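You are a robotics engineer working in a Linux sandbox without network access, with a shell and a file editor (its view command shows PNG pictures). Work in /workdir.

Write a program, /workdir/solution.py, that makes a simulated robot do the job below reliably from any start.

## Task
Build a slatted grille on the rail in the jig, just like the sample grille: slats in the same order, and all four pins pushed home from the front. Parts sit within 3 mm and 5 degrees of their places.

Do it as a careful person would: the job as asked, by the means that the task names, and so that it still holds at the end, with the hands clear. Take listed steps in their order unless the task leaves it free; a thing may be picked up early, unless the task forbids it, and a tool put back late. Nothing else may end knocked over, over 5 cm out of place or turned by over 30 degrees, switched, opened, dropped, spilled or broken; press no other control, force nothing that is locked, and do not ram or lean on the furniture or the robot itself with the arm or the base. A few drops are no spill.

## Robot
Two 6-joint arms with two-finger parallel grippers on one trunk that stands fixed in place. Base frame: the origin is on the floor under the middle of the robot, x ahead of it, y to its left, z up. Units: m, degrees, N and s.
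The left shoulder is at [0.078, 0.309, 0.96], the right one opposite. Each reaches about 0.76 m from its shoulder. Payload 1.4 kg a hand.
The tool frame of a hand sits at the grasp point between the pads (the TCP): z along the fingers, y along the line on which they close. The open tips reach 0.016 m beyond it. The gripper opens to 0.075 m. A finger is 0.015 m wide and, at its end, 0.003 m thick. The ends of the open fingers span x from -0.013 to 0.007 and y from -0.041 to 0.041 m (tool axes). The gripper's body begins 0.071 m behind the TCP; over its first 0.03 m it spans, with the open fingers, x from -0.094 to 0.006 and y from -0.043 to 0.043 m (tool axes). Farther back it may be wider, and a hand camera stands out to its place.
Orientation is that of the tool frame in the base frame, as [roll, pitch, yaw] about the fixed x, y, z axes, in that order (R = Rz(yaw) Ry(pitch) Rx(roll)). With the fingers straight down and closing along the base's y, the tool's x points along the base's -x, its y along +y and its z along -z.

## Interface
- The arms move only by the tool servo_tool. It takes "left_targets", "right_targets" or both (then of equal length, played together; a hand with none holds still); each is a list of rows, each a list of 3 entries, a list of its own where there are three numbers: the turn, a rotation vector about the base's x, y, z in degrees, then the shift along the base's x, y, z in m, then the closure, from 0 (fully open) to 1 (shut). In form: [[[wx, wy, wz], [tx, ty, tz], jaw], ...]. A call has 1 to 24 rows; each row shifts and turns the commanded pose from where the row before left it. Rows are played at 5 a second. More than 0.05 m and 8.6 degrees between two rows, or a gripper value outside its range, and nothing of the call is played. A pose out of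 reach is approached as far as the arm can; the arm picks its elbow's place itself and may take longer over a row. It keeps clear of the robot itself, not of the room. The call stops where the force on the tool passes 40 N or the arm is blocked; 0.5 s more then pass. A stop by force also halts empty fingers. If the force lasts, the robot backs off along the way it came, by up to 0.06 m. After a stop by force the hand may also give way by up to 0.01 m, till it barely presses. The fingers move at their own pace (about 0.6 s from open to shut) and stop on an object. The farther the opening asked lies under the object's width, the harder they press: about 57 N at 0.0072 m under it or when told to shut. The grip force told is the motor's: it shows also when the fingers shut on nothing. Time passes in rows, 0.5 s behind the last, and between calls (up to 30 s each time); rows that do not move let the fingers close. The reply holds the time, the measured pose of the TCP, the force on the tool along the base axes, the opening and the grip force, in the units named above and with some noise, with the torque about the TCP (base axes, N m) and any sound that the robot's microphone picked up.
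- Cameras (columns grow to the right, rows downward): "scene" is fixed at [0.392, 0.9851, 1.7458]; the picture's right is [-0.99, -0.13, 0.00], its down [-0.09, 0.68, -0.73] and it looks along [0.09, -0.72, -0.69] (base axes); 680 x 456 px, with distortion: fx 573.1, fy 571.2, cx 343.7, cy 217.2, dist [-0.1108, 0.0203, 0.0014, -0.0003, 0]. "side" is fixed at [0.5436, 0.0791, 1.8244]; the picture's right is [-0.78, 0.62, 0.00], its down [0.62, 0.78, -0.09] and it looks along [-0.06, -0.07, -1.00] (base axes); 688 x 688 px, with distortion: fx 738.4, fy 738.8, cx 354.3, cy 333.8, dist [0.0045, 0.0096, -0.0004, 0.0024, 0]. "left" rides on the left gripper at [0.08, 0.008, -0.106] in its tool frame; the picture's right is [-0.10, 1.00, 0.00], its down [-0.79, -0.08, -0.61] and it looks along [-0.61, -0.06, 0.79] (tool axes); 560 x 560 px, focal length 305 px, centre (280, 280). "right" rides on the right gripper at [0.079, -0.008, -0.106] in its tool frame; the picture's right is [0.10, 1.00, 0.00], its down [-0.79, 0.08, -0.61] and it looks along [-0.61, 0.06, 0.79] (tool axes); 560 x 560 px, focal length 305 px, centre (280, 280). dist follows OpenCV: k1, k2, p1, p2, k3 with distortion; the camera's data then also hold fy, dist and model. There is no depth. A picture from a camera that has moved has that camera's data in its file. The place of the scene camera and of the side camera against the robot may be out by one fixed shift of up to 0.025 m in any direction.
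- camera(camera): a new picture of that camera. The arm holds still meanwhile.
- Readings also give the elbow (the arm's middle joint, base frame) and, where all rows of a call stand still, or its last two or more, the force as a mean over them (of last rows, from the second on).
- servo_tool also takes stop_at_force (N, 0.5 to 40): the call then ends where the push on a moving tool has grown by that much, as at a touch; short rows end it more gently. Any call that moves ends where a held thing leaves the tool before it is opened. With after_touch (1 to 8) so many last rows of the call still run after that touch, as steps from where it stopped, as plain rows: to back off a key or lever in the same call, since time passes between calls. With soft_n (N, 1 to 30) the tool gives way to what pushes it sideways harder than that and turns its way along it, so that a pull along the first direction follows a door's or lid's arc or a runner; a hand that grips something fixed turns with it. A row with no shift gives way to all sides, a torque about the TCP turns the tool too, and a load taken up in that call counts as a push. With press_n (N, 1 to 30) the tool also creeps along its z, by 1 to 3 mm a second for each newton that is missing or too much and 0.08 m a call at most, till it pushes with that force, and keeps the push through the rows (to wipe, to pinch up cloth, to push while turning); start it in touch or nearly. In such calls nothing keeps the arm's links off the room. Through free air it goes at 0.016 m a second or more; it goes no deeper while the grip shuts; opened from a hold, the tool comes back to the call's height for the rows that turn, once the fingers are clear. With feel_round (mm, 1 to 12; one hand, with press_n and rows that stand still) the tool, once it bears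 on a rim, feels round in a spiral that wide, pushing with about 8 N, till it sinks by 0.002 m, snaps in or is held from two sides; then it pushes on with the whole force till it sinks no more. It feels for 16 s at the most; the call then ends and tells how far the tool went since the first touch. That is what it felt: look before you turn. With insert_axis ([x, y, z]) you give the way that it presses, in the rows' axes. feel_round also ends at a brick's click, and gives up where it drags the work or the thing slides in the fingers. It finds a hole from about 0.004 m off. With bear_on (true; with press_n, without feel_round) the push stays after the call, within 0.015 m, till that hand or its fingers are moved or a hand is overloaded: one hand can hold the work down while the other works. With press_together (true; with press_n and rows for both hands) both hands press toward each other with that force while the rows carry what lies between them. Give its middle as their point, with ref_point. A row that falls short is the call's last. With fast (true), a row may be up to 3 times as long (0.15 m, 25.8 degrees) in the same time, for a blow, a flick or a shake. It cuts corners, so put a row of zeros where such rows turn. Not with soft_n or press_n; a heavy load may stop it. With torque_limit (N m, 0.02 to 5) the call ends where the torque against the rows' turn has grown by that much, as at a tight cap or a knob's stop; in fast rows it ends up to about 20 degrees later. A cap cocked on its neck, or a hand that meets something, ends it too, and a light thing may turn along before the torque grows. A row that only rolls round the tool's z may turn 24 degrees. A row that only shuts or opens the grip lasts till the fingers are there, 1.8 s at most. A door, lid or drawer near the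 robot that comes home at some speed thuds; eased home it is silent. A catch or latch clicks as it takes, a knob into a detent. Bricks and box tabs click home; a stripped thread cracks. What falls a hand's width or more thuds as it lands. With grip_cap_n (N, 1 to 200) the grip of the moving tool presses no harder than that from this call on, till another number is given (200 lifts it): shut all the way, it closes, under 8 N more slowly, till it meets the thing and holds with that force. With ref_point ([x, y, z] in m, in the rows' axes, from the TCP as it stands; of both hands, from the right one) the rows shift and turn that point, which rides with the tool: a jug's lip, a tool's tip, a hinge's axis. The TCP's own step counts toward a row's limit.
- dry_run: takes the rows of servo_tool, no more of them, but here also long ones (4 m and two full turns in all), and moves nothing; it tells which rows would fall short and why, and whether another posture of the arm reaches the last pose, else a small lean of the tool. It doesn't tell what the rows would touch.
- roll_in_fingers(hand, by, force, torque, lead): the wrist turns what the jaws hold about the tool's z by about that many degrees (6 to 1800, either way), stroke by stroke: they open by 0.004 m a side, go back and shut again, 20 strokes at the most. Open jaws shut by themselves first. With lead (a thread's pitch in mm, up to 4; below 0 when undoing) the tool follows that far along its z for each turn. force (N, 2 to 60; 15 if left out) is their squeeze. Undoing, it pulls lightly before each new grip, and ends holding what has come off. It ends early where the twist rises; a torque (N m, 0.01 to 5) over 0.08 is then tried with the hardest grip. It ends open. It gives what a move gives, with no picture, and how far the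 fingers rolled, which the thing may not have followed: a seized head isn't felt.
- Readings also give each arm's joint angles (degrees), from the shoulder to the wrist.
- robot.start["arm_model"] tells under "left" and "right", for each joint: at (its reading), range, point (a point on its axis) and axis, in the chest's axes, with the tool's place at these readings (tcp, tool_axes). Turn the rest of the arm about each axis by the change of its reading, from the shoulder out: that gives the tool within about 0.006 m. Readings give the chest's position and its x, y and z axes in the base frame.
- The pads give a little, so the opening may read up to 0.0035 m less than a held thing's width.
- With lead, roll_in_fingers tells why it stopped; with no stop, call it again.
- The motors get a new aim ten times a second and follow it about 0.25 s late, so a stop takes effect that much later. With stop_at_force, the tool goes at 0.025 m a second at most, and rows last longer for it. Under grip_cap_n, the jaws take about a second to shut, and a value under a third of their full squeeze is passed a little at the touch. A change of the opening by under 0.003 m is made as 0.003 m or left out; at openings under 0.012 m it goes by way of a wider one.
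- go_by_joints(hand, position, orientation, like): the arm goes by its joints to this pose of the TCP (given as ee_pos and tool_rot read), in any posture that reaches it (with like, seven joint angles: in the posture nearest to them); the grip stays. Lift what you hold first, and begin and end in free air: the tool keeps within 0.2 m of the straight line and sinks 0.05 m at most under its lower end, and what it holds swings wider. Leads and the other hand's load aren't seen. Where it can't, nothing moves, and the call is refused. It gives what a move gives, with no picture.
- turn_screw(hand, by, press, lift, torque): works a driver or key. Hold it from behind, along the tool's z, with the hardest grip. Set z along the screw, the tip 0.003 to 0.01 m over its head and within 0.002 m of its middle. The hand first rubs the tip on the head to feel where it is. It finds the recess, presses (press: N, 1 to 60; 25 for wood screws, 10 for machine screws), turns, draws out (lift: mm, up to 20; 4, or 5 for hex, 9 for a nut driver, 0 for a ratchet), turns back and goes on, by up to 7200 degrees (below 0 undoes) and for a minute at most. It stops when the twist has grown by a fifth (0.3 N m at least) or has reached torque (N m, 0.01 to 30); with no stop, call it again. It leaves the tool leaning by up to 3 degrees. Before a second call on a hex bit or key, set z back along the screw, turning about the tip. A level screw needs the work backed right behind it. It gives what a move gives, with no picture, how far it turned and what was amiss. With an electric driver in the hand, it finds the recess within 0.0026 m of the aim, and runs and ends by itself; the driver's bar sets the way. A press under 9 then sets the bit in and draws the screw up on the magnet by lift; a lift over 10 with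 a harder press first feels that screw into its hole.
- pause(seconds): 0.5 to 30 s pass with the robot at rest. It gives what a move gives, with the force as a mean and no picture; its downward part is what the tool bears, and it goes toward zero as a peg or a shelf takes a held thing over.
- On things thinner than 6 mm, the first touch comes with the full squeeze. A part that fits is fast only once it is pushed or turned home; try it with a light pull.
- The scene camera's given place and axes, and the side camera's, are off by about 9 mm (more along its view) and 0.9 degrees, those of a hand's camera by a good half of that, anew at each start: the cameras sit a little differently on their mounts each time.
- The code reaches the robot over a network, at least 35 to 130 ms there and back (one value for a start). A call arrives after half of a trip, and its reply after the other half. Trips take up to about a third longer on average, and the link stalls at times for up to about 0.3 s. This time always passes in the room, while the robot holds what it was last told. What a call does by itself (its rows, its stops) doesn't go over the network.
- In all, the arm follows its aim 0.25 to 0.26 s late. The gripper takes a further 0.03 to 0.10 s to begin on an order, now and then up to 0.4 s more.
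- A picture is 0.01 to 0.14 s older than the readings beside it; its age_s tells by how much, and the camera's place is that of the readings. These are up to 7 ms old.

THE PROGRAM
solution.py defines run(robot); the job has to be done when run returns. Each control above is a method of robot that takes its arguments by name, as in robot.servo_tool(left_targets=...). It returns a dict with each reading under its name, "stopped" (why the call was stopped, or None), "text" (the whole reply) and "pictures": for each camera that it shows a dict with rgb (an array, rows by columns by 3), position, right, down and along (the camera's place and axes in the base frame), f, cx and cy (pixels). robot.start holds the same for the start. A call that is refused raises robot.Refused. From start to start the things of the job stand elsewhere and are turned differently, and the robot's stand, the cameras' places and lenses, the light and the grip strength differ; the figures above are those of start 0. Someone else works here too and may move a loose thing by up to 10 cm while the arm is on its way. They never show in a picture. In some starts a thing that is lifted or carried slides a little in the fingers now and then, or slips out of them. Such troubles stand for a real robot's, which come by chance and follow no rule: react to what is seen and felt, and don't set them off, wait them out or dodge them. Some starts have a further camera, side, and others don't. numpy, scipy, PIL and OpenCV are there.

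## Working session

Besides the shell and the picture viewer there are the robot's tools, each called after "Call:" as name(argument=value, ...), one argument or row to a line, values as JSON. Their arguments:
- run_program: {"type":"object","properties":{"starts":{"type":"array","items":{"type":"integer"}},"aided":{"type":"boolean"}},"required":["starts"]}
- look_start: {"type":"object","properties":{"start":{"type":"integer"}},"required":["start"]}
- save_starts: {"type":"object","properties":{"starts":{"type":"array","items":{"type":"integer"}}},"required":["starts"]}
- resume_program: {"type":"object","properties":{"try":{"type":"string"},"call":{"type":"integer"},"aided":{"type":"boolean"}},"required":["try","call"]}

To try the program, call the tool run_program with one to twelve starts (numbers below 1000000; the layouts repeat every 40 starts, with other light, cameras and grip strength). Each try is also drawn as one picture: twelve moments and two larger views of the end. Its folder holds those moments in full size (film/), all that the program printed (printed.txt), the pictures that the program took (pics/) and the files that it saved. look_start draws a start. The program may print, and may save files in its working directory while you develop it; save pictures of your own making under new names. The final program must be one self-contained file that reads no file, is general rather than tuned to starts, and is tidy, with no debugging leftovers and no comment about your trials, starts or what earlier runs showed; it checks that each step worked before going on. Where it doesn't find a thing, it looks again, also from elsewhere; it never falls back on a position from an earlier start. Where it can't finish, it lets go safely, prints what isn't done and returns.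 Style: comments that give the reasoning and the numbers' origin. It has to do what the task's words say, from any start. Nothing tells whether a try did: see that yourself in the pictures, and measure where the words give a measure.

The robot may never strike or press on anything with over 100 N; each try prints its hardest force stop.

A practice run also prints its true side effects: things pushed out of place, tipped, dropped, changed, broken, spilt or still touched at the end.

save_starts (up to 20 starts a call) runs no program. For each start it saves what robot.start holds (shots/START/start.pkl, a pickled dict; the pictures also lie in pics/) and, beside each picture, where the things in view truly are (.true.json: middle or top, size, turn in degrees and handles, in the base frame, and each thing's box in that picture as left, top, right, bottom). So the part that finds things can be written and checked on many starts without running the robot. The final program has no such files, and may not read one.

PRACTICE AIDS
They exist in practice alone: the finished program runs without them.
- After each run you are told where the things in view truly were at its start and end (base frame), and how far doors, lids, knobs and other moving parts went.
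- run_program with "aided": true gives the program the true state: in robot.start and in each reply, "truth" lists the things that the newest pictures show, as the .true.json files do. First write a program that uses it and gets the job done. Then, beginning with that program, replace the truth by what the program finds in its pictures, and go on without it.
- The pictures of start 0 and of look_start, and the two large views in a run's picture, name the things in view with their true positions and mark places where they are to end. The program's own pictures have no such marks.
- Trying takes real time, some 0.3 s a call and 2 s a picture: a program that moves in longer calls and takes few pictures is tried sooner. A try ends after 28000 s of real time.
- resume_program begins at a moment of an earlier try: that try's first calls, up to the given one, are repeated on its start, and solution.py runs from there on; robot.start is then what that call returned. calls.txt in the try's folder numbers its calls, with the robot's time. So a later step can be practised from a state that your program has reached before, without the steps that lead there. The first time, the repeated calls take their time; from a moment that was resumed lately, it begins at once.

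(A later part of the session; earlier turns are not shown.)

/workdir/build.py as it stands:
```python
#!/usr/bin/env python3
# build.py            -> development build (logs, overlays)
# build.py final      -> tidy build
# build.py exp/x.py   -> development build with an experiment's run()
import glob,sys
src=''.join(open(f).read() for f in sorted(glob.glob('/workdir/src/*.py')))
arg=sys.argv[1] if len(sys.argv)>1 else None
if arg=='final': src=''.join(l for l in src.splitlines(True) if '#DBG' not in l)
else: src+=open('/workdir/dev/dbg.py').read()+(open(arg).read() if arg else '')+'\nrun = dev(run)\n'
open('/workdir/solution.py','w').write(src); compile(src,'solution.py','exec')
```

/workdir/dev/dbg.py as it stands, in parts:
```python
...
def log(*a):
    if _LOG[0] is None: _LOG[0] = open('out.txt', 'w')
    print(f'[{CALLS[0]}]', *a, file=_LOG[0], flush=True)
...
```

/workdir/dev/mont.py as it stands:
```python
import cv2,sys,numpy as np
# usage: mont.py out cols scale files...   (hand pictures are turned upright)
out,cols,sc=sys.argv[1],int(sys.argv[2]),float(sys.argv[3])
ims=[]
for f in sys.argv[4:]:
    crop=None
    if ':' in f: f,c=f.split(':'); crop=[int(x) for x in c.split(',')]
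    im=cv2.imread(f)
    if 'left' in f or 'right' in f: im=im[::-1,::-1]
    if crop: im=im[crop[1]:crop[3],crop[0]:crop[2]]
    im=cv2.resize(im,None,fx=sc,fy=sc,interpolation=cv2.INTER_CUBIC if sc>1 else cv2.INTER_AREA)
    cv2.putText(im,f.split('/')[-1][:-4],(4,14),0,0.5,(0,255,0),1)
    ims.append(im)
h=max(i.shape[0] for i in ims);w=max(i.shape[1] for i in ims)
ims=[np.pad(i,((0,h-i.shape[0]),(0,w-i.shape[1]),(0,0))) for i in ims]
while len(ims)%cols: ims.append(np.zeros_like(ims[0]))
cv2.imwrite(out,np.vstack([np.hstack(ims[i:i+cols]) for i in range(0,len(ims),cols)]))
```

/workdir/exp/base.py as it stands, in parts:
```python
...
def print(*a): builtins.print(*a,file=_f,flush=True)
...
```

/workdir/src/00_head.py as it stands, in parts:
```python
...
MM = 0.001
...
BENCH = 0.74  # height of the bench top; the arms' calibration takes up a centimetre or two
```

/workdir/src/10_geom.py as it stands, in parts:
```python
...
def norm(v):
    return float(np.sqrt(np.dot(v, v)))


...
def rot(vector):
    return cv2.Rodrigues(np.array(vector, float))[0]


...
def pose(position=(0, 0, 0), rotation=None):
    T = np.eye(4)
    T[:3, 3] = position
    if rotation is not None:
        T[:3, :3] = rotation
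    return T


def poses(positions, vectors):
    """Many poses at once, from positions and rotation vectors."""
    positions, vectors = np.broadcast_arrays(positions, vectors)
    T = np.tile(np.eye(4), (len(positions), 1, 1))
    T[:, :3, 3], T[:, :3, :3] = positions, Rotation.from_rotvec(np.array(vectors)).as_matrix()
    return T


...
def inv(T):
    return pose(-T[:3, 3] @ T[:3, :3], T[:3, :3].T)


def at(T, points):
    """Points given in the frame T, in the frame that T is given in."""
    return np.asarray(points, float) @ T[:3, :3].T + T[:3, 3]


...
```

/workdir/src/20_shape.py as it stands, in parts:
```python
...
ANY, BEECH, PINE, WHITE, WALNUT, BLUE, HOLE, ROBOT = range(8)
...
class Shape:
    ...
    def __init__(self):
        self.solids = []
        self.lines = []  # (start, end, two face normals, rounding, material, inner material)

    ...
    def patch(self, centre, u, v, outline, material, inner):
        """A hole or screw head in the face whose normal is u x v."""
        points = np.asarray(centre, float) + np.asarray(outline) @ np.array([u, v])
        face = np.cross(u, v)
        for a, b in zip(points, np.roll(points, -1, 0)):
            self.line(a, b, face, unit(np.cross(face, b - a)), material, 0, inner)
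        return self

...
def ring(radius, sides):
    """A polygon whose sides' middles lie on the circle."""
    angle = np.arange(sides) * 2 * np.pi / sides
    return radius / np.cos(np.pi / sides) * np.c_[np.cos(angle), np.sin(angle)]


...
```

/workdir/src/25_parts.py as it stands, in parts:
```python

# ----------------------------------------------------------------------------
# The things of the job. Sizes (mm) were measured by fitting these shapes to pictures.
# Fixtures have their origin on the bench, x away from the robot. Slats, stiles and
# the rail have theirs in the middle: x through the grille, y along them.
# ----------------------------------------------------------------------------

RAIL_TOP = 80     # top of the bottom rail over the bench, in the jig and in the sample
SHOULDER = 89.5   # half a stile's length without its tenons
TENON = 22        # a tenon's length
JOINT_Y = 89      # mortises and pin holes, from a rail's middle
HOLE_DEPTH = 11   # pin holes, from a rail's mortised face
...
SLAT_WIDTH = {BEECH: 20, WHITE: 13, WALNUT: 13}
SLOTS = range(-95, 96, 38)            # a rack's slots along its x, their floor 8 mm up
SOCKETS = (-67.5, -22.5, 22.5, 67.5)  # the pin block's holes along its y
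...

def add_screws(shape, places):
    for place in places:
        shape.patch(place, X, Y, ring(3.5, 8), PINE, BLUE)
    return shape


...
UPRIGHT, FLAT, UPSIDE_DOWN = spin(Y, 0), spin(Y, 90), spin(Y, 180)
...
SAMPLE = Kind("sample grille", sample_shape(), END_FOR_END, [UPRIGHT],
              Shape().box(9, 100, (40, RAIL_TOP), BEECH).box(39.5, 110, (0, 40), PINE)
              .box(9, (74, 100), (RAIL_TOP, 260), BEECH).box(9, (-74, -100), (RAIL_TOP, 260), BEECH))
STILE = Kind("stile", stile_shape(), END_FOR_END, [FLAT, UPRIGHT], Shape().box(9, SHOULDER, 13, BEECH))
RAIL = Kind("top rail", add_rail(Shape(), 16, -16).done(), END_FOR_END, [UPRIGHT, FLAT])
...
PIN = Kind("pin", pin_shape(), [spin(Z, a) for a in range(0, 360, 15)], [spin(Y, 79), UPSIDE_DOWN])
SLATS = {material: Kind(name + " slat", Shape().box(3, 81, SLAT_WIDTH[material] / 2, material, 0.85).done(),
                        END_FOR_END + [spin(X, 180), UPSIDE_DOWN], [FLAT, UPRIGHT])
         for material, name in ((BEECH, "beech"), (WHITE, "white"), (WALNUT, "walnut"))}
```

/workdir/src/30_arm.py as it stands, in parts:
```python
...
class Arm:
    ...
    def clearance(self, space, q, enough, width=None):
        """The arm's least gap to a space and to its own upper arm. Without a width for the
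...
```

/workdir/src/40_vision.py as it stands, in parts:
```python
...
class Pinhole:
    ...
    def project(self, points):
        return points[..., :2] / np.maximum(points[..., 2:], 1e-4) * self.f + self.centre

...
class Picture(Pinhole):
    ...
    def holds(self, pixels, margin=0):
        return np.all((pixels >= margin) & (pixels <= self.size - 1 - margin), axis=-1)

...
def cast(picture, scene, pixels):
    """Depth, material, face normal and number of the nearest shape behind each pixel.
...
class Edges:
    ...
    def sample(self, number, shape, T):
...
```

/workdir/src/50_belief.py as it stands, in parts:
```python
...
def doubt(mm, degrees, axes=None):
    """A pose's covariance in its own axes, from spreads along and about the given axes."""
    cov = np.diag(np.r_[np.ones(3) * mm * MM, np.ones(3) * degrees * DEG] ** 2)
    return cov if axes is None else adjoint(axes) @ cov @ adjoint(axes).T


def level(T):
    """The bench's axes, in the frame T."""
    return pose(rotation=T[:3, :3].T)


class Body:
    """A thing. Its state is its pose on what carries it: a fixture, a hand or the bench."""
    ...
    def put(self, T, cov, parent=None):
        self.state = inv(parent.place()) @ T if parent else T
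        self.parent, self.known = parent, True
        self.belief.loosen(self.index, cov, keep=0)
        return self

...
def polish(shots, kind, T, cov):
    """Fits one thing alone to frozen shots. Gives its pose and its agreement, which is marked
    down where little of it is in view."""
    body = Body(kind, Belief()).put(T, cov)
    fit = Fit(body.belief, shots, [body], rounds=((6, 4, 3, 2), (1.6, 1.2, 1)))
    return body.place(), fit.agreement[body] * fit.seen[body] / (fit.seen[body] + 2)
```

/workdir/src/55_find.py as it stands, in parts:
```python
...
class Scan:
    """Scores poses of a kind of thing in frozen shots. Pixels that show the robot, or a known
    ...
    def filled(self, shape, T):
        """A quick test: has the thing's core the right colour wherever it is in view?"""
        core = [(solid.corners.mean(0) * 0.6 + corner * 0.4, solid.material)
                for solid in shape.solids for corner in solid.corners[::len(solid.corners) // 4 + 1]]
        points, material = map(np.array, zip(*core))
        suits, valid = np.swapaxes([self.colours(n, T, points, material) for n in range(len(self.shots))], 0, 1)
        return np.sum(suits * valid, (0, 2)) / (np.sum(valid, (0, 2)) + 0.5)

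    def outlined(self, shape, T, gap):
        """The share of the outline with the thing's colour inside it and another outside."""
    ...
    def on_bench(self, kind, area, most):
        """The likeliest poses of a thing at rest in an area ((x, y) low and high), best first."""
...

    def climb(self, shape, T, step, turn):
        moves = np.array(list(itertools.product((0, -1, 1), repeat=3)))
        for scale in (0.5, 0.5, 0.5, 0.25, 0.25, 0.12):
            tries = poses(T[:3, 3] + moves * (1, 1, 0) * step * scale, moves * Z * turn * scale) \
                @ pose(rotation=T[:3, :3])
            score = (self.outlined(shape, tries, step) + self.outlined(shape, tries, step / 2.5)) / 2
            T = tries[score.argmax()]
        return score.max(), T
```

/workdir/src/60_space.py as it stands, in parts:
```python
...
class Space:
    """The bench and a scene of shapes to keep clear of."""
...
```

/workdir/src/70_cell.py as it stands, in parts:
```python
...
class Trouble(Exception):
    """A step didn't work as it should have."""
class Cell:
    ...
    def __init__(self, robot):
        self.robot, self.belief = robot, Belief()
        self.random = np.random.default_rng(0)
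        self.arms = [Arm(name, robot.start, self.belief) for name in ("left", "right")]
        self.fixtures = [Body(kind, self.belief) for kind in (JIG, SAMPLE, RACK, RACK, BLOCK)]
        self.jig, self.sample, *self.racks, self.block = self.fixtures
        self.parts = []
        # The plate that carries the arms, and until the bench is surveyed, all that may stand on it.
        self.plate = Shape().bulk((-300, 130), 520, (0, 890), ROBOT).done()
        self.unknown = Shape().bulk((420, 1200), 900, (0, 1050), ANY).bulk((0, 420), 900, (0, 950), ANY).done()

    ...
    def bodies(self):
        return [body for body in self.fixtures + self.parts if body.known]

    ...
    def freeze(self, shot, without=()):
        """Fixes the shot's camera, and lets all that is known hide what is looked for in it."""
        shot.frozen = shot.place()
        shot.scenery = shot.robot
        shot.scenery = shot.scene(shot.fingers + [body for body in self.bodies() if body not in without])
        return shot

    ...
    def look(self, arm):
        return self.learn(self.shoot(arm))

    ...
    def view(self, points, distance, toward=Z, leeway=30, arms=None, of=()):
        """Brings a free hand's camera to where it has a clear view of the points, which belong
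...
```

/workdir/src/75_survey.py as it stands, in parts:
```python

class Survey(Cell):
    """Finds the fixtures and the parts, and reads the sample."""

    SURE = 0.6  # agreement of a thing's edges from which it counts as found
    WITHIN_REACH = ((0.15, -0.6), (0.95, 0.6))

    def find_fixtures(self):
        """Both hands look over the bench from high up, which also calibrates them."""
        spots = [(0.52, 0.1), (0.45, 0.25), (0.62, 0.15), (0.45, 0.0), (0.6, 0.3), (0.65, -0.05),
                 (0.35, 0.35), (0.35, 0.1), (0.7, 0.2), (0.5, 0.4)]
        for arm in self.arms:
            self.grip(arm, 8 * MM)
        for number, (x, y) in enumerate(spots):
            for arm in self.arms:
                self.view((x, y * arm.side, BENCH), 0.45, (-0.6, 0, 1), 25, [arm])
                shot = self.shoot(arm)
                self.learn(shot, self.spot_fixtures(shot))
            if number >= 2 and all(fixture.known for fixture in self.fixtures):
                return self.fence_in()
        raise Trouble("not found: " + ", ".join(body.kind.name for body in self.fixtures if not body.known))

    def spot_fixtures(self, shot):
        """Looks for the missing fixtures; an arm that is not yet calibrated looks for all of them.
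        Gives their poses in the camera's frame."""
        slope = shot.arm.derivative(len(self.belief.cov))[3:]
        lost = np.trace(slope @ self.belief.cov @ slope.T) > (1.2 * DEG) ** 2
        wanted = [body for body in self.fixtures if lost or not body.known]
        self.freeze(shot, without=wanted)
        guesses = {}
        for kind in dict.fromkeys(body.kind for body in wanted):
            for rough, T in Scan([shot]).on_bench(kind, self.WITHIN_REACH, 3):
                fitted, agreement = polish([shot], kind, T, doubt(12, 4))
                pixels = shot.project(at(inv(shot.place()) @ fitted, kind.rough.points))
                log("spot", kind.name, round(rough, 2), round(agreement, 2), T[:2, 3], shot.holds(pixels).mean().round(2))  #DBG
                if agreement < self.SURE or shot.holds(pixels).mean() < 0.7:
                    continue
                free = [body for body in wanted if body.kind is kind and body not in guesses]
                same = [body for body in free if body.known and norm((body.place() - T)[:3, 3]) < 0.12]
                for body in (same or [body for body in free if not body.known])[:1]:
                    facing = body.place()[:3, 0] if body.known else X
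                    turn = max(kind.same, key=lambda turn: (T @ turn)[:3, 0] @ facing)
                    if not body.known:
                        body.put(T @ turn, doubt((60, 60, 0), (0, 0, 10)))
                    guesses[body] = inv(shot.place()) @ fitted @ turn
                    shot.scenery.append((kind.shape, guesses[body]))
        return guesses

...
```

View /workdir/dev/a.png

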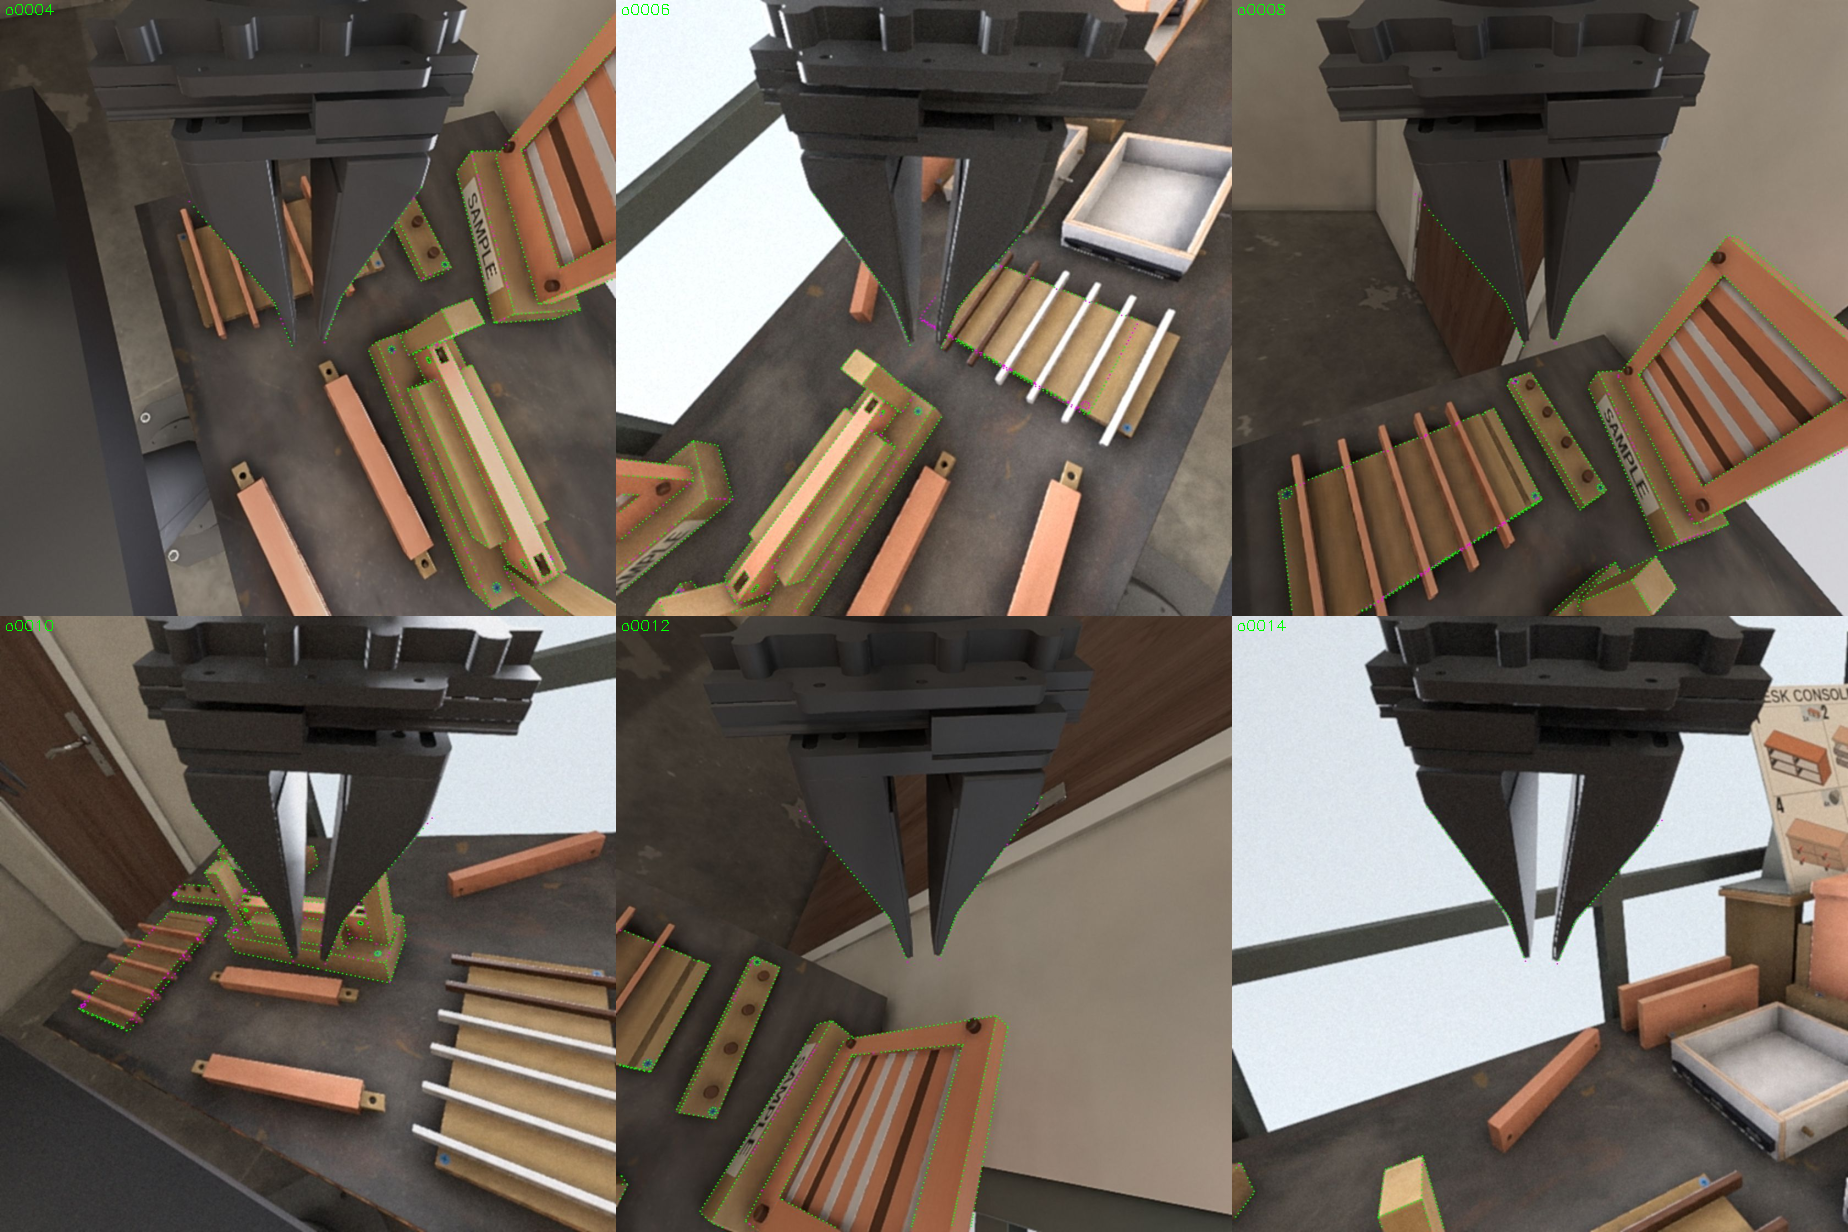

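```bash
cd /workdir; python3 - <<'E'
p='/workdir/src/25_parts.py'; s=open(p).read()
s=s.replace('''def add_screws(shape, places):
    for place in places:
        shape.patch(place, X, Y, ring(3.5, 8), PINE, BLUE)
''','''def add_screws(shape, places):
    for place in places:
        shape.patch(place, X, Y, ring(3.5, 8), PINE, BLUE).screws.append(np.multiply(place, MM))
''')
open(p,'w').write(s)
p='/workdir/src/20_shape.py'; s=open(p).read()
s=s.replace("        self.solids = []\n","        self.solids, self.screws = [], []\n")
open(p,'w').write(s)
p='/workdir/src/55_find.py'; s=open(p).read()
s=s.replace('''    def climb(self''','''    def by_screws(self, kind, most):
        """Like on_bench(), for a fixture: any two of its blue screws give a pose. The pose is slid
        along the line of sight till they fit, so a camera that is still a few degrees out will do."""
        shot, screws = self.shots[0], kind.shape.screws
        blue = np.log(shot.rgb[..., 2] + 4) - np.log(shot.rgb[..., 0] + 4)
        spot = (cv2.GaussianBlur(blue, (0, 0), 1.5) - cv2.GaussianBlur(blue, (0, 0), 4)) \\
            * cv2.GaussianBlur(shot.suits[PINE], (0, 0), 5) * (0.3 + shot.suits[BLUE])
        v, u = np.nonzero((spot == cv2.dilate(spot, np.ones((9, 9)))) & (spot > 0.01))
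        pixels = np.c_[u, v][np.argsort(-spot[v, u])[:20]]
        eye, found = shot.place()[:3, 3], []
        rays = [ray / -ray[2] for ray in shot.rays(pixels) @ shot.place()[:3, :3].T if ray[2] < -0.1]
        for (a, b), (first, second) in itertools.product(itertools.combinations(screws, 2),
                                                         itertools.permutations(rays, 2)):
            drop = norm(b - a) / norm(second - first)
            if abs(drop / (eye[2] - BENCH - a[2]) - 1) < 0.15:
                turn = np.angle(complex(*(second - first)[:2]) / complex(*(b - a)[:2]))
                found.append(pose(eye + drop * first, rot(Z * turn)) @ pose(-a))
        scores = self.outlined(kind.rough, np.array(found), 6 * MM) if found else []
        return sorted(zip(scores, found), key=lambda entry: -entry[0])[:most]

    def climb(self''')
s+='''

def colour_at(shot, points):
    """The median log colour over the last axis of the points, of those that aren't hidden;
    NaN where all are."""
    seen = at(inv(shot.place()), points).reshape(-1, 3)
    pixels = shot.project(seen)
    clear = shot.holds(pixels) & (cast(shot, shot.scenery, pixels)[0] > seen[:, 2] - 4 * MM)
    u, v = np.clip(np.rint(pixels), 0, shot.size - 1).astype(int).T
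    colours = np.ma.array(np.log(shot.rgb[v, u] + 4), mask=np.repeat(~clear, 3)).reshape(np.shape(points))
    return np.ma.median(colours, -2).filled(np.nan)


def read_slats(shot, T):
    """The sample's slats from the bottom up, and the least contrast that this order rests on
    (0 or less: no order fits). Against the stiles beside them, white slats are bluer and walnut
    ones darker; the order is the one that puts those slats where that is most so."""
    heights = np.arange(2 * SHOULDER - 1) + RAIL_TOP + 0.5
    slats, stiles = (colour_at(shot, at(T, [[np.array([x, y, z]) * MM for y in across] for z in heights]))
                     for x, across in ((-3, range(-55, 56, 10)), (-9, (-91, -83, 83, 91))))
    change = slats - stiles
    if np.isnan(change).any():
        return None, 0
    signs = {WHITE: change[:, 2] - change[:, 0], WALNUT: -change[:, 1], BEECH: 0 * heights}
    totals = {material: np.r_[0, np.cumsum(sign)] for material, sign in signs.items()}

    def bands(order):
        tops = np.cumsum([SLAT_WIDTH[material] for material in order])
        return zip(order, np.r_[0, tops], tops)

    orders = ([WHITE if i in white else WALNUT if i in dark else BEECH for i in range(11)]
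              for white in itertools.combinations(range(11), SLAT_COUNT[WHITE])
              for dark in itertools.combinations(set(range(11)) - set(white), SLAT_COUNT[WALNUT]))
    order = max(orders, key=lambda order: sum(totals[m][b] - totals[m][a] for m, a, b in bands(order)))
    contrasts = []
    for material in (WHITE, WALNUT):
        means = np.array([signs[material][a + 3:b - 3].mean() for _, a, b in bands(order)])
        contrasts.append(means[np.equal(order, material)].min() - means[np.not_equal(order, material)].max())
    return order, min(contrasts)
'''
open(p,'w').write(s)
p='/workdir/src/25_parts.py'; s=open(p).read()
s=s.replace("SLOTS = ","SLAT_COUNT = {BEECH: 5, WHITE: 4, WALNUT: 2}\nSLOTS = ")
open(p,'w').write(s)
p='/workdir/src/70_cell.py'; s=open(p).read()
s=s.replace("        self.parts = []\n","""        slats = [SLATS[material] for material, count in SLAT_COUNT.items() for _ in range(count)]
        self.parts = [Body(kind, self.belief) for kind in [STILE, STILE, RAIL] + slats + [PIN] * 4]
""")
s=s.replace('''        shot.frozen = shot.place()
        shot.scenery''','''        shot.frozen = shot.place()
        shot.scenery''')
open(p,'w').write(s)
p='/workdir/src/75_survey.py'; s=open(p).read()
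s=s.replace("self.view((x, y * arm.side, BENCH), 0.45, (-0.6, 0, 1), 25, [arm])","self.view(square((x, y * arm.side), 0.12), 0.42, (-0.6, 0, 1), 25, [arm], self.fixtures)")
s=s.replace('''class Survey(Cell):''','''# ----------------------------------------------------------------------------
# Finding the fixtures and the parts, and reading the sample
# ----------------------------------------------------------------------------

def square(middle, half):
    """Nine points over a square of the bench."""
    return [(*(np.array(step) * half + middle), BENCH) for step in itertools.product((-1, 0, 1), repeat=2)]


class Survey(Cell):''').replace('''    """Finds the fixtures and the parts, and reads the sample."""

''','')
s=s.replace('''            for rough, T in Scan([shot]).on_bench(kind, self.WITHIN_REACH, 3):
                fitted, agreement = polish([shot], kind, T, doubt(12, 4))
                pixels = shot.project(at(inv(shot.place()) @ fitted, kind.rough.points))
                log("spot", kind.name, round(rough, 2), round(agreement, 2), T[:2, 3], shot.holds(pixels).mean().round(2))  #DBG
                if agreement < self.SURE or shot.holds(pixels).mean() < 0.7:
                    continue
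''','''            scan = Scan([shot])
            for rough, T in scan.on_bench(kind, self.WITHIN_REACH, 3) if kind is SAMPLE else scan.by_screws(kind, 3):
                fitted, agreement = polish([shot], kind, T, doubt(12, 4))
                sure = agreement > self.SURE and rough > 0.45 and norm((fitted - T)[:3, 3]) < 0.04
                if rough > .3: log("spot", kind.name, round(rough, 2), round(agreement, 2), T[:2, 3], sure)  #DBG
                if not sure or kind is SAMPLE and read_slats(shot, fitted)[1] < 0.1:
                    continue
''')
s=s.replace('''                free = [body for body in wanted if body.kind is kind and body not in guesses]
                same = [body for body in free if body.known and norm((body.place() - T)[:3, 3]) < 0.12]
                for body in (same or [body for body in free if not body.known])[:1]:
                    facing''','''                near = [body for body in self.bodies() if norm((body.place() - T)[:3, 3]) < 0.1]
                body = min(near or [body for body in wanted if not body.known] or wanted,
                           key=lambda body: body.kind is not kind)
                if body.kind is kind and body in wanted and body not in guesses and body.known == bool(near):
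                    facing''')
s+='''
    def read_sample(self):
        """The order of the slats, once two clear views agree on it."""
        face = np.array(list(itertools.product([-9], (-90, 0, 90), (RAIL_TOP, 170, 260)))) * MM
        readings = []
        for side in (0.3, -0.3, 0, 0.5, -0.5):
            T = self.sample.place()
            arm = self.view(at(T, face), 0.3, T[:3, :3] @ (-1, side, 0.4), 15, of=[self.sample])
            order, contrast = read_slats(self.look(arm), self.sample.place())
            log("sample", order, contrast)  #DBG
            if contrast > 0.1:
                if order in readings:
                    return order
                readings.append(order)
        raise Trouble("the sample's slats can't be told apart")

    def missing(self, kind):
        return [part for part in self.parts if part.kind is kind and not part.known]

    def search(self, kinds, near, enough):
        """Goes over the bench square by square, from near a point outward, till enough() holds.
        Two views of each square tell a thing's height, and so a slat from a stile."""
        low, high = self.patch
        middles = [low + (high - low) * (x, y) for x in (0.28, 0.7) for y in (0.17, 0.5, 0.83)]
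        middles = [near] + sorted(middles, key=lambda middle: norm(middle - near))
        for sweep, ways in enumerate(([(-0.5, 0.4, 1), (-0.3, -0.4, 1)], [(0.2, 0.2, 1), (-0.9, -0.1, 1)])):
            shots = []
            for middle in middles:
                for way in ways:
                    shots.append(self.look(self.view(square(middle, 0.11), 0.3, way, 18, of=self.bodies())))
                self.spot_seated(shots[-2:], kinds)
                self.spot_loose(shots[-2:], kinds, (np.maximum(middle - 0.2, low - 0.05), np.minimum(middle + 0.2, high + 0.05)))
                if enough():
                    return True
        return False

    def seats(self, kind):
        """Where a fixture holds this kind of part: the fixture, the pose and its play."""
        if kind is PIN:
            return [(self.block, pose(np.array([0, y, 21]) * MM), doubt((0.5, 0.5, 1), (2, 2, 0))) for y in SOCKETS]
        if kind in SLATS.values():
            height = kind.rests[1][2, 3] + 8 * MM
            return [(rack, pose((x * MM, 0, height)), doubt((0.7, 8, 0.3), (0.2, 4, 0.4)))
                    for rack in self.racks for x in SLOTS]
        return []

    def spot_seated(self, shots, kinds):
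        scan = Scan([self.freeze(shot) for shot in shots])
        options = []
        for kind in filter(self.missing, kinds):
            for fixture, seat, play in self.seats(kind):
                slid = fixture.place() @ seat @ poses(np.outer(np.linspace(-4, 4, 17), Y) * play[1, 1] ** 0.5, np.zeros(3))
                rough = scan.outlined(kind.shape, slid, 3 * MM)
                if rough.max() > 0.25:
                    options.append((kind, slid[rough.argmax()], play, fixture, rough.max()))
        self.accept(shots, options)

    def spot_loose(self, shots, kinds, area):
        scan = Scan([self.freeze(shot) for shot in shots])
        options = []
        for kind in filter(self.missing, kinds):
            for rough, T in scan.on_bench(kind, area, 3):
                for flip in (UPRIGHT, UPSIDE_DOWN)[:1 + (kind in (STILE, RAIL))] if rough > 0.4 else ():
                    options.append((kind, T @ flip, doubt((4, 4, 0.5), (0.5, 0.5, 3), level(T @ flip)), None, rough))
        self.accept(shots, options)

    def accept(self, shots, options):
        """Takes the options whose edges fit best, as long as their places are free."""
        fitted = [(*polish(shots, kind, T, play), kind, play, parent, rough)
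                  for kind, T, play, parent, rough in options]
        for T, agreement, kind, play, parent, rough in sorted(fitted, key=lambda entry: -entry[1]):
            others = Space([(body.shape, body.place()) for body in self.bodies() if body is not parent])
            free = others.clearance([(kind.shape, T)], 0, bench=0) > -1.5 * MM and all(
                norm((body.place() - T)[:3, 3]) > 8 * MM for body in self.bodies() if body is not parent)
            shade = self.shade(shots, kind, T)
            if agreement > .45: log("part" if free and agreement > self.SURE else "  no", kind.name, round(rough, 2), round(agreement, 2), T[:3, 3], "shade", round(shade, 2))  #DBG
            material = kind.shape.solids[0].material
            if agreement > self.SURE and free and self.missing(kind) and (shade < -0.3 if material == WALNUT else shade > -0.3):
                self.missing(kind)[0].put(T, play, parent)

    @staticmethod
    def shade(shots, kind, T):
        """Beech and walnut have one hue. The log of the top's brightness against the fixtures'
        pine tells them apart; NaN unless both its ends and some pine are in view."""
        corners = at(T, kind.shape.solids[0].corners)
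        along = np.outer(np.linspace(-0.8, 0.8, 12), T[:3, 1] * kind.shape.solids[0].corners[:, 1].max())
        top = (along + (*corners.mean(0)[:2], corners[:, 2].max())).reshape(3, 4, 3)
        shades = [colour_at(shot, top)[:, 0] - np.log(np.percentile(shot.soft[shot.suits[PINE] > 0.8, 0], 60))
                  for shot in shots if np.sum(shot.suits[PINE] > 0.8) > 200]
        return np.median(np.ma.masked_invalid(np.reshape(shades, (-1, 3))).mean(0).filled(np.nan))
'''
open(p,'w').write(s)
E
cat >> dev/dbg.py <<'E'
def check(c, truth):
    "compare with the true places (after removing the common shift)"
    D = []
    for t in truth:
        k = [b for b in c.bodies() if b.kind.name.split()[-1] == t['name'].split()[-1] and ('slat' not in t['name'] or b.kind.name == t['name'])]
        D.append(min([b.place()[:3, 3] - t['centre'] for b in k] or [np.ones(3)], key=norm))
    D = np.array(D)[:, :2]; m = np.median(D, 0)
    return (m / MM).round(1), [(t['name'], (d / MM).round()) for t, d in zip(truth, D - m) if norm(d) > 6 * MM]
E
cat > exp/s1.py <<'E'
def run(robot):
    c=Survey(robot)
    c.find_fixtures()
    o=c.read_sample()
    kinds=list(dict.fromkeys(p.kind for p in c.parts))
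    ok=c.search(kinds,c.jig.place()[:2,3]-(.12,0),lambda:all(p.known for p in c.parts))
    print(ok,''.join(' b wn'[m] for m in o),check(c,robot.start['truth']),[((inv(c.jig.place())@b.place())[:2,3]/MM).round() for b in c.fixtures[2:]],[b.place()[:3,2].round() for b in c.parts[:3]])
E
./build.py exp/s1.py
```

```text
(no output)
```

Call:
run_program(
  starts=[5,28,17],
  aided=true,
)

```text
start 5: the program ran to its end; ended at 89 s after 43 calls; force stops 0; side effects: none; picture: runs/009_start5/film.png
truly, at the start (base frame, m): grille stile middle [0.393, 0.049, 0.749], turned 1.0 degrees; grille stile middle [0.489, 0.045, 0.749], turned -16.0 degrees; white slat middle [0.405, -0.25, 0.754], turned -90.0 degrees; beech slat middle [0.405, 0.29, 0.758], turned -90.0 degrees; walnut slat middle [0.557, -0.25, 0.754], turned -90.0 degrees; beech slat middle [0.443, 0.29, 0.758], turned -90.0 degrees; white slat middle [0.443, -0.25, 0.754], turned -90.0 degrees; beech slat middle [0.481, 0.29, 0.758], turned -90.0 degrees; white slat middle [0.481, -0.25, 0.754], turned -90.0 degrees; beech slat middle [0.519, 0.29, 0.758], turned -90.0 degrees; walnut slat middle [0.595, -0.25, 0.754], turned -90.0 degrees; beech slat middle [0.557, 0.29, 0.758], turned -90.0 degrees; white slat middle [0.519, -0.25, 0.754], turned -90.0 degrees; top grille rail middle [0.785, -0.133, 0.756], turned 87.0 degrees; walnut pin middle [0.67, 0.357, 0.757], turned -90.0 degrees; walnut pin middle [0.67, 0.312, 0.757], turned -90.0 degrees
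truly, at the end (base frame, m): grille stile middle [0.393, 0.049, 0.749], turned 1.0 degrees; grille stile middle [0.489, 0.045, 0.749], turned -16.0 degrees; white slat middle [0.405, -0.25, 0.754], turned -90.0 degrees; beech slat middle [0.405, 0.29, 0.758], turned -90.0 degrees; walnut slat middle [0.557, -0.25, 0.754], turned -90.0 degrees; beech slat middle [0.443, 0.29, 0.758], turned -90.0 degrees; white slat middle [0.443, -0.25, 0.754], turned -90.0 degrees; beech slat middle [0.481, 0.29, 0.758], turned -90.0 degrees; white slat middle [0.481, -0.25, 0.754], turned -90.0 degrees; beech slat middle [0.519, 0.29, 0.758], turned -90.0 degrees; walnut slat middle [0.595, -0.25, 0.754], turned -90.0 degrees; beech slat middle [0.557, 0.29, 0.758], turned -90.0 degrees; white slat middle [0.519, -0.25, 0.754], turned -90.0 degrees; top grille rail middle [0.785, -0.133, 0.756], turned 87.0 degrees; walnut pin middle [0.67, 0.357, 0.757], turned -90.0 degrees; walnut pin middle [0.67, 0.312, 0.757], turned -90.0 degrees
ck (most recent call last):
  File "solution.py", line 1566, in run
    try: main(robot)
         ~~~~^^^^^^^
  File "solution.py", line 1581, in run
    c.find_fixtures()
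    ~~~~~~~~~~~~~~~^^
  File "solution.py", line 1397, in find_fixtures
    raise Trouble("not found: " + ", ".join(body.kind.name for body in self.fixtures if not body.known))
<run_path>.Trouble: not found: sample grille, rack

start 28: the program ran to its end; ended at 41 s after 24 calls; force stops 0; side effects: none; picture: runs/009_start28/film.png
truly, at the start (base frame, m): grille stile middle [0.409, 0.054, 0.749], turned 7.0 degrees; grille stile middle [0.519, 0.081, 0.749], turned -2.0 degrees; white slat middle [0.405, -0.2, 0.754], turned -90.0 degrees; beech slat middle [0.376, 0.347, 0.743], turned -90.0 degrees; walnut slat middle [0.557, -0.2, 0.754], turned -90.0 degrees; beech slat middle [0.443, 0.34, 0.758], turned -90.0 degrees; white slat middle [0.443, -0.2, 0.754], turned -90.0 degrees; beech slat middle [0.481, 0.34, 0.758], turned -90.0 degrees; white slat middle [0.481, -0.2, 0.754], turned -90.0 degrees; beech slat middle [0.519, 0.34, 0.758], turned -90.0 degrees; walnut slat middle [0.595, -0.2, 0.754], turned -90.0 degrees; beech slat middle [0.557, 0.34, 0.758], turned -90.0 degrees; white slat middle [0.519, -0.2, 0.754], turned -90.0 degrees; top grille rail middle [0.725, -0.175, 0.756], turned -103.0 degrees; walnut pin middle [0.67, 0.408, 0.757], turned -90.0 degrees; walnut pin middle [0.67, 0.363, 0.757], turned -90.0 degrees
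truly, at the end (base frame, m): grille stile middle [0.409, 0.054, 0.749], turned 7.0 degrees; grille stile middle [0.519, 0.081, 0.749], turned -2.0 degrees; white slat middle [0.405, -0.2, 0.754], turned -90.0 degrees; beech slat middle [0.376, 0.347, 0.743], turned -90.0 degrees; walnut slat middle [0.557, -0.2, 0.754], turned -90.0 degrees; beech slat middle [0.443, 0.34, 0.758], turned -90.0 degrees; white slat middle [0.443, -0.2, 0.754], turned -90.0 degrees; beech slat middle [0.481, 0.34, 0.758], turned -90.0 degrees; white slat middle [0.481, -0.2, 0.754], turned -90.0 degrees; beech slat middle [0.519, 0.34, 0.758], turned -90.0 degrees; walnut slat middle [0.595, -0.2, 0.754], turned -90.0 degrees; beech slat middle [0.557, 0.34, 0.758], turned -90.0 degrees; white slat middle [0.519, -0.2, 0.754], turned -90.0 degrees; top grille rail middle [0.725, -0.175, 0.756], turned -103.0 degrees; walnut pin middle [0.67, 0.408, 0.757], turned -90.0 degrees; walnut pin middle [0.67, 0.363, 0.757], turned -90.0 degrees
Traceback (most recent call last):
  File "solution.py", line 1566, in run
    try: main(robot)
         ~~~~^^^^^^^
  File "solution.py", line 1582, in run
    o=c.read_sample()
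  File "solution.py", line 1453, in read_sample
    raise Trouble("the sample's slats can't be told apart")
<run_path>.Trouble: the sample's slats can't be told apart

start 17: the program ran to its end; ended at 53 s after 29 calls; force stops 0; side effects: none; picture: runs/009_start17/film.png
truly, at the start (base frame, m): grille stile middle [0.304, 0.042, 0.749], turned -12.0 degrees; grille stile middle [0.415, -0.002, 0.749], turned -1.0 degrees; white slat middle [0.305, -0.25, 0.754], turned -90.0 degrees; beech slat middle [0.305, 0.29, 0.758], turned -90.0 degrees; walnut slat middle [0.457, -0.25, 0.754], turned -90.0 degrees; beech slat middle [0.343, 0.29, 0.758], turned -90.0 degrees; white slat middle [0.343, -0.25, 0.754], turned -90.0 degrees; beech slat middle [0.381, 0.29, 0.758], turned -90.0 degrees; white slat middle [0.381, -0.25, 0.754], turned -90.0 degrees; beech slat middle [0.419, 0.29, 0.758], turned -90.0 degrees; walnut slat middle [0.495, -0.25, 0.754], turned -90.0 degrees; beech slat middle [0.457, 0.29, 0.758], turned -90.0 degrees; white slat middle [0.419, -0.25, 0.754], turned -90.0 degrees; top grille rail middle [0.709, -0.12, 0.756], turned -62.0 degrees; walnut pin middle [0.57, 0.358, 0.757], turned -90.0 degrees; walnut pin middle [0.57, 0.313, 0.757], turned -90.0 degrees
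truly, at the end (base frame, m): grille stile middle [0.304, 0.042, 0.749], turned -12.0 degrees; grille stile middle [0.415, -0.002, 0.749], turned -1.0 degrees; white slat middle [0.305, -0.25, 0.754], turned -90.0 degrees; beech slat middle [0.305, 0.29, 0.758], turned -90.0 degrees; walnut slat middle [0.457, -0.25, 0.754], turned -90.0 degrees; beech slat middle [0.343, 0.29, 0.758], turned -90.0 degrees; white slat middle [0.343, -0.25, 0.754], turned -90.0 degrees; beech slat middle [0.381, 0.29, 0.758], turned -90.0 degrees; white slat middle [0.381, -0.25, 0.754], turned -90.0 degrees; beech slat middle [0.419, 0.29, 0.758], turned -90.0 degrees; walnut slat middle [0.495, -0.25, 0.754], turned -90.0 degrees; beech slat middle [0.457, 0.29, 0.758], turned -90.0 degrees; white slat middle [0.419, -0.25, 0.754], turned -90.0 degrees; top grille rail middle [0.709, -0.12, 0.756], turned -62.0 degrees; walnut pin middle [0.57, 0.358, 0.757], turned -90.0 degrees; walnut pin middle [0.57, 0.313, 0.757], turned -90.0 degrees
Traceback (most recent call last):
  File "solution.py", line 1566, in run
    try: main(robot)
         ~~~~^^^^^^^
  File "solution.py", line 1582, in run
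    o=c.read_sample()
  File "solution.py", line 1453, in read_sample
    raise Trouble("the sample's slats can't be told apart")
<run_path>.Trouble: the sample's slats can't be told apart
```

```bash
cd /workdir; wc -l src/*; grep -v " mv " runs/009_start5/out.txt | head -32 | cut -c1-150;  grep "sample \[\|sample N" runs/009_start{17,28}/out.txt | head -4; python3 dev/mont.py dev/a.png 4 0.4 $(ls runs/009_start5/o*.jpg | head -8)
```

```text
   14 src/00_head.py
   90 src/10_geom.py
   97 src/20_shape.py
  107 src/25_parts.py
  218 src/30_arm.py
  198 src/40_vision.py
  203 src/50_belief.py
  150 src/55_find.py
   97 src/60_space.py
  194 src/70_cell.py
  160 src/75_survey.py
 1528 total
[2] view left cost 2.5
[4] spot jig 0.41 0.88 [0.5892 0.0198] False
[4] spot jig 0.37 0.88 [0.5892 0.0198] False
[4] spot jig 0.37 0.88 [0.5859 0.0263] False
[4] spot sample grille 0.39 0.34 [0.534  0.0464] False
[4] spot sample grille 0.36 0.45 [0.414 0.351] False
[4] spot pin block 0.68 0.89 [0.6588 0.2953] True
[4] spot pin block 0.65 0.68 [0.6588 0.2953] True
[4] spot pin block 0.33 0.48 [ 0.5744 -0.0146] False
[4]  pic l cam [-6.6  4.7  7.4  0.5 -0.3  0.7] F:0.97 F:0.95 pibl:0.93
[4] view right cost 1.4
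[6] spot sample grille 0.46 0.44 [0.597 0.018] False
[6] spot sample grille 0.43 0.17 [0.39   0.0554] False
[6] spot sample grille 0.33 0.16 [0.462 0.063] False
[6] spot pin block 0.36 0.48 [0.5601 0.0029] False
[6] spot pin block 0.34 0.48 [0.5601 0.0029] False
[6]  pic r cam [-2.2  6.3  2.3 -0.4 -0.   0.1] F:0.99 F:0.93
[6] view left cost 0.7
[8] spot jig 0.37 0.22 [0.5055 0.2894] False
[8] spot jig 0.31 0.23 [0.4929 0.3151] False
[8] spot sample grille 0.39 0.31 [0.7634 0.2354] False
[8] spot sample grille 0.36 0.14 [0.558  0.1244] False
[8] spot sample grille 0.35 0.28 [0.4514 0.351 ] False
[8] spot rack 0.67 0.73 [0.5016 0.3035] True
[8] spot rack 0.58 0.0 [0.5016 0.3035] False
[8] spot pin block 0.66 0.89 [0.6715 0.3041] True
[8] spot pin block 0.62 0.82 [0.6715 0.3041] True
[8]  pic l cam [13.1 -7.6  4.6  1.  -1.2  1.1] F:0.96 F:0.97 ra:0.76 pibl:0.91
[8] view right cost 0.8
[10] spot jig 0.38 0.51 [0.6835 0.0897] False
[10] spot jig 0.37 0.47 [0.6904 0.0969] False
[10] spot sample grille 0.37 0.36 [0.408 0.282] False
runs/009_start17/out.txt:[21] sample [1, 1, 1, 3, 1, 3, 3, 1, 4, 4, 3] -0.091915846
runs/009_start17/out.txt:[23] sample [3, 1, 4, 1, 3, 3, 1, 3, 1, 4, 1] 0.076837435
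runs/009_start17/out.txt:[25] sample None 0
runs/009_start17/out.txt:[27] sample [1, 1, 1, 1, 1, 3, 3, 3, 4, 4, 3] -0.10184684
```

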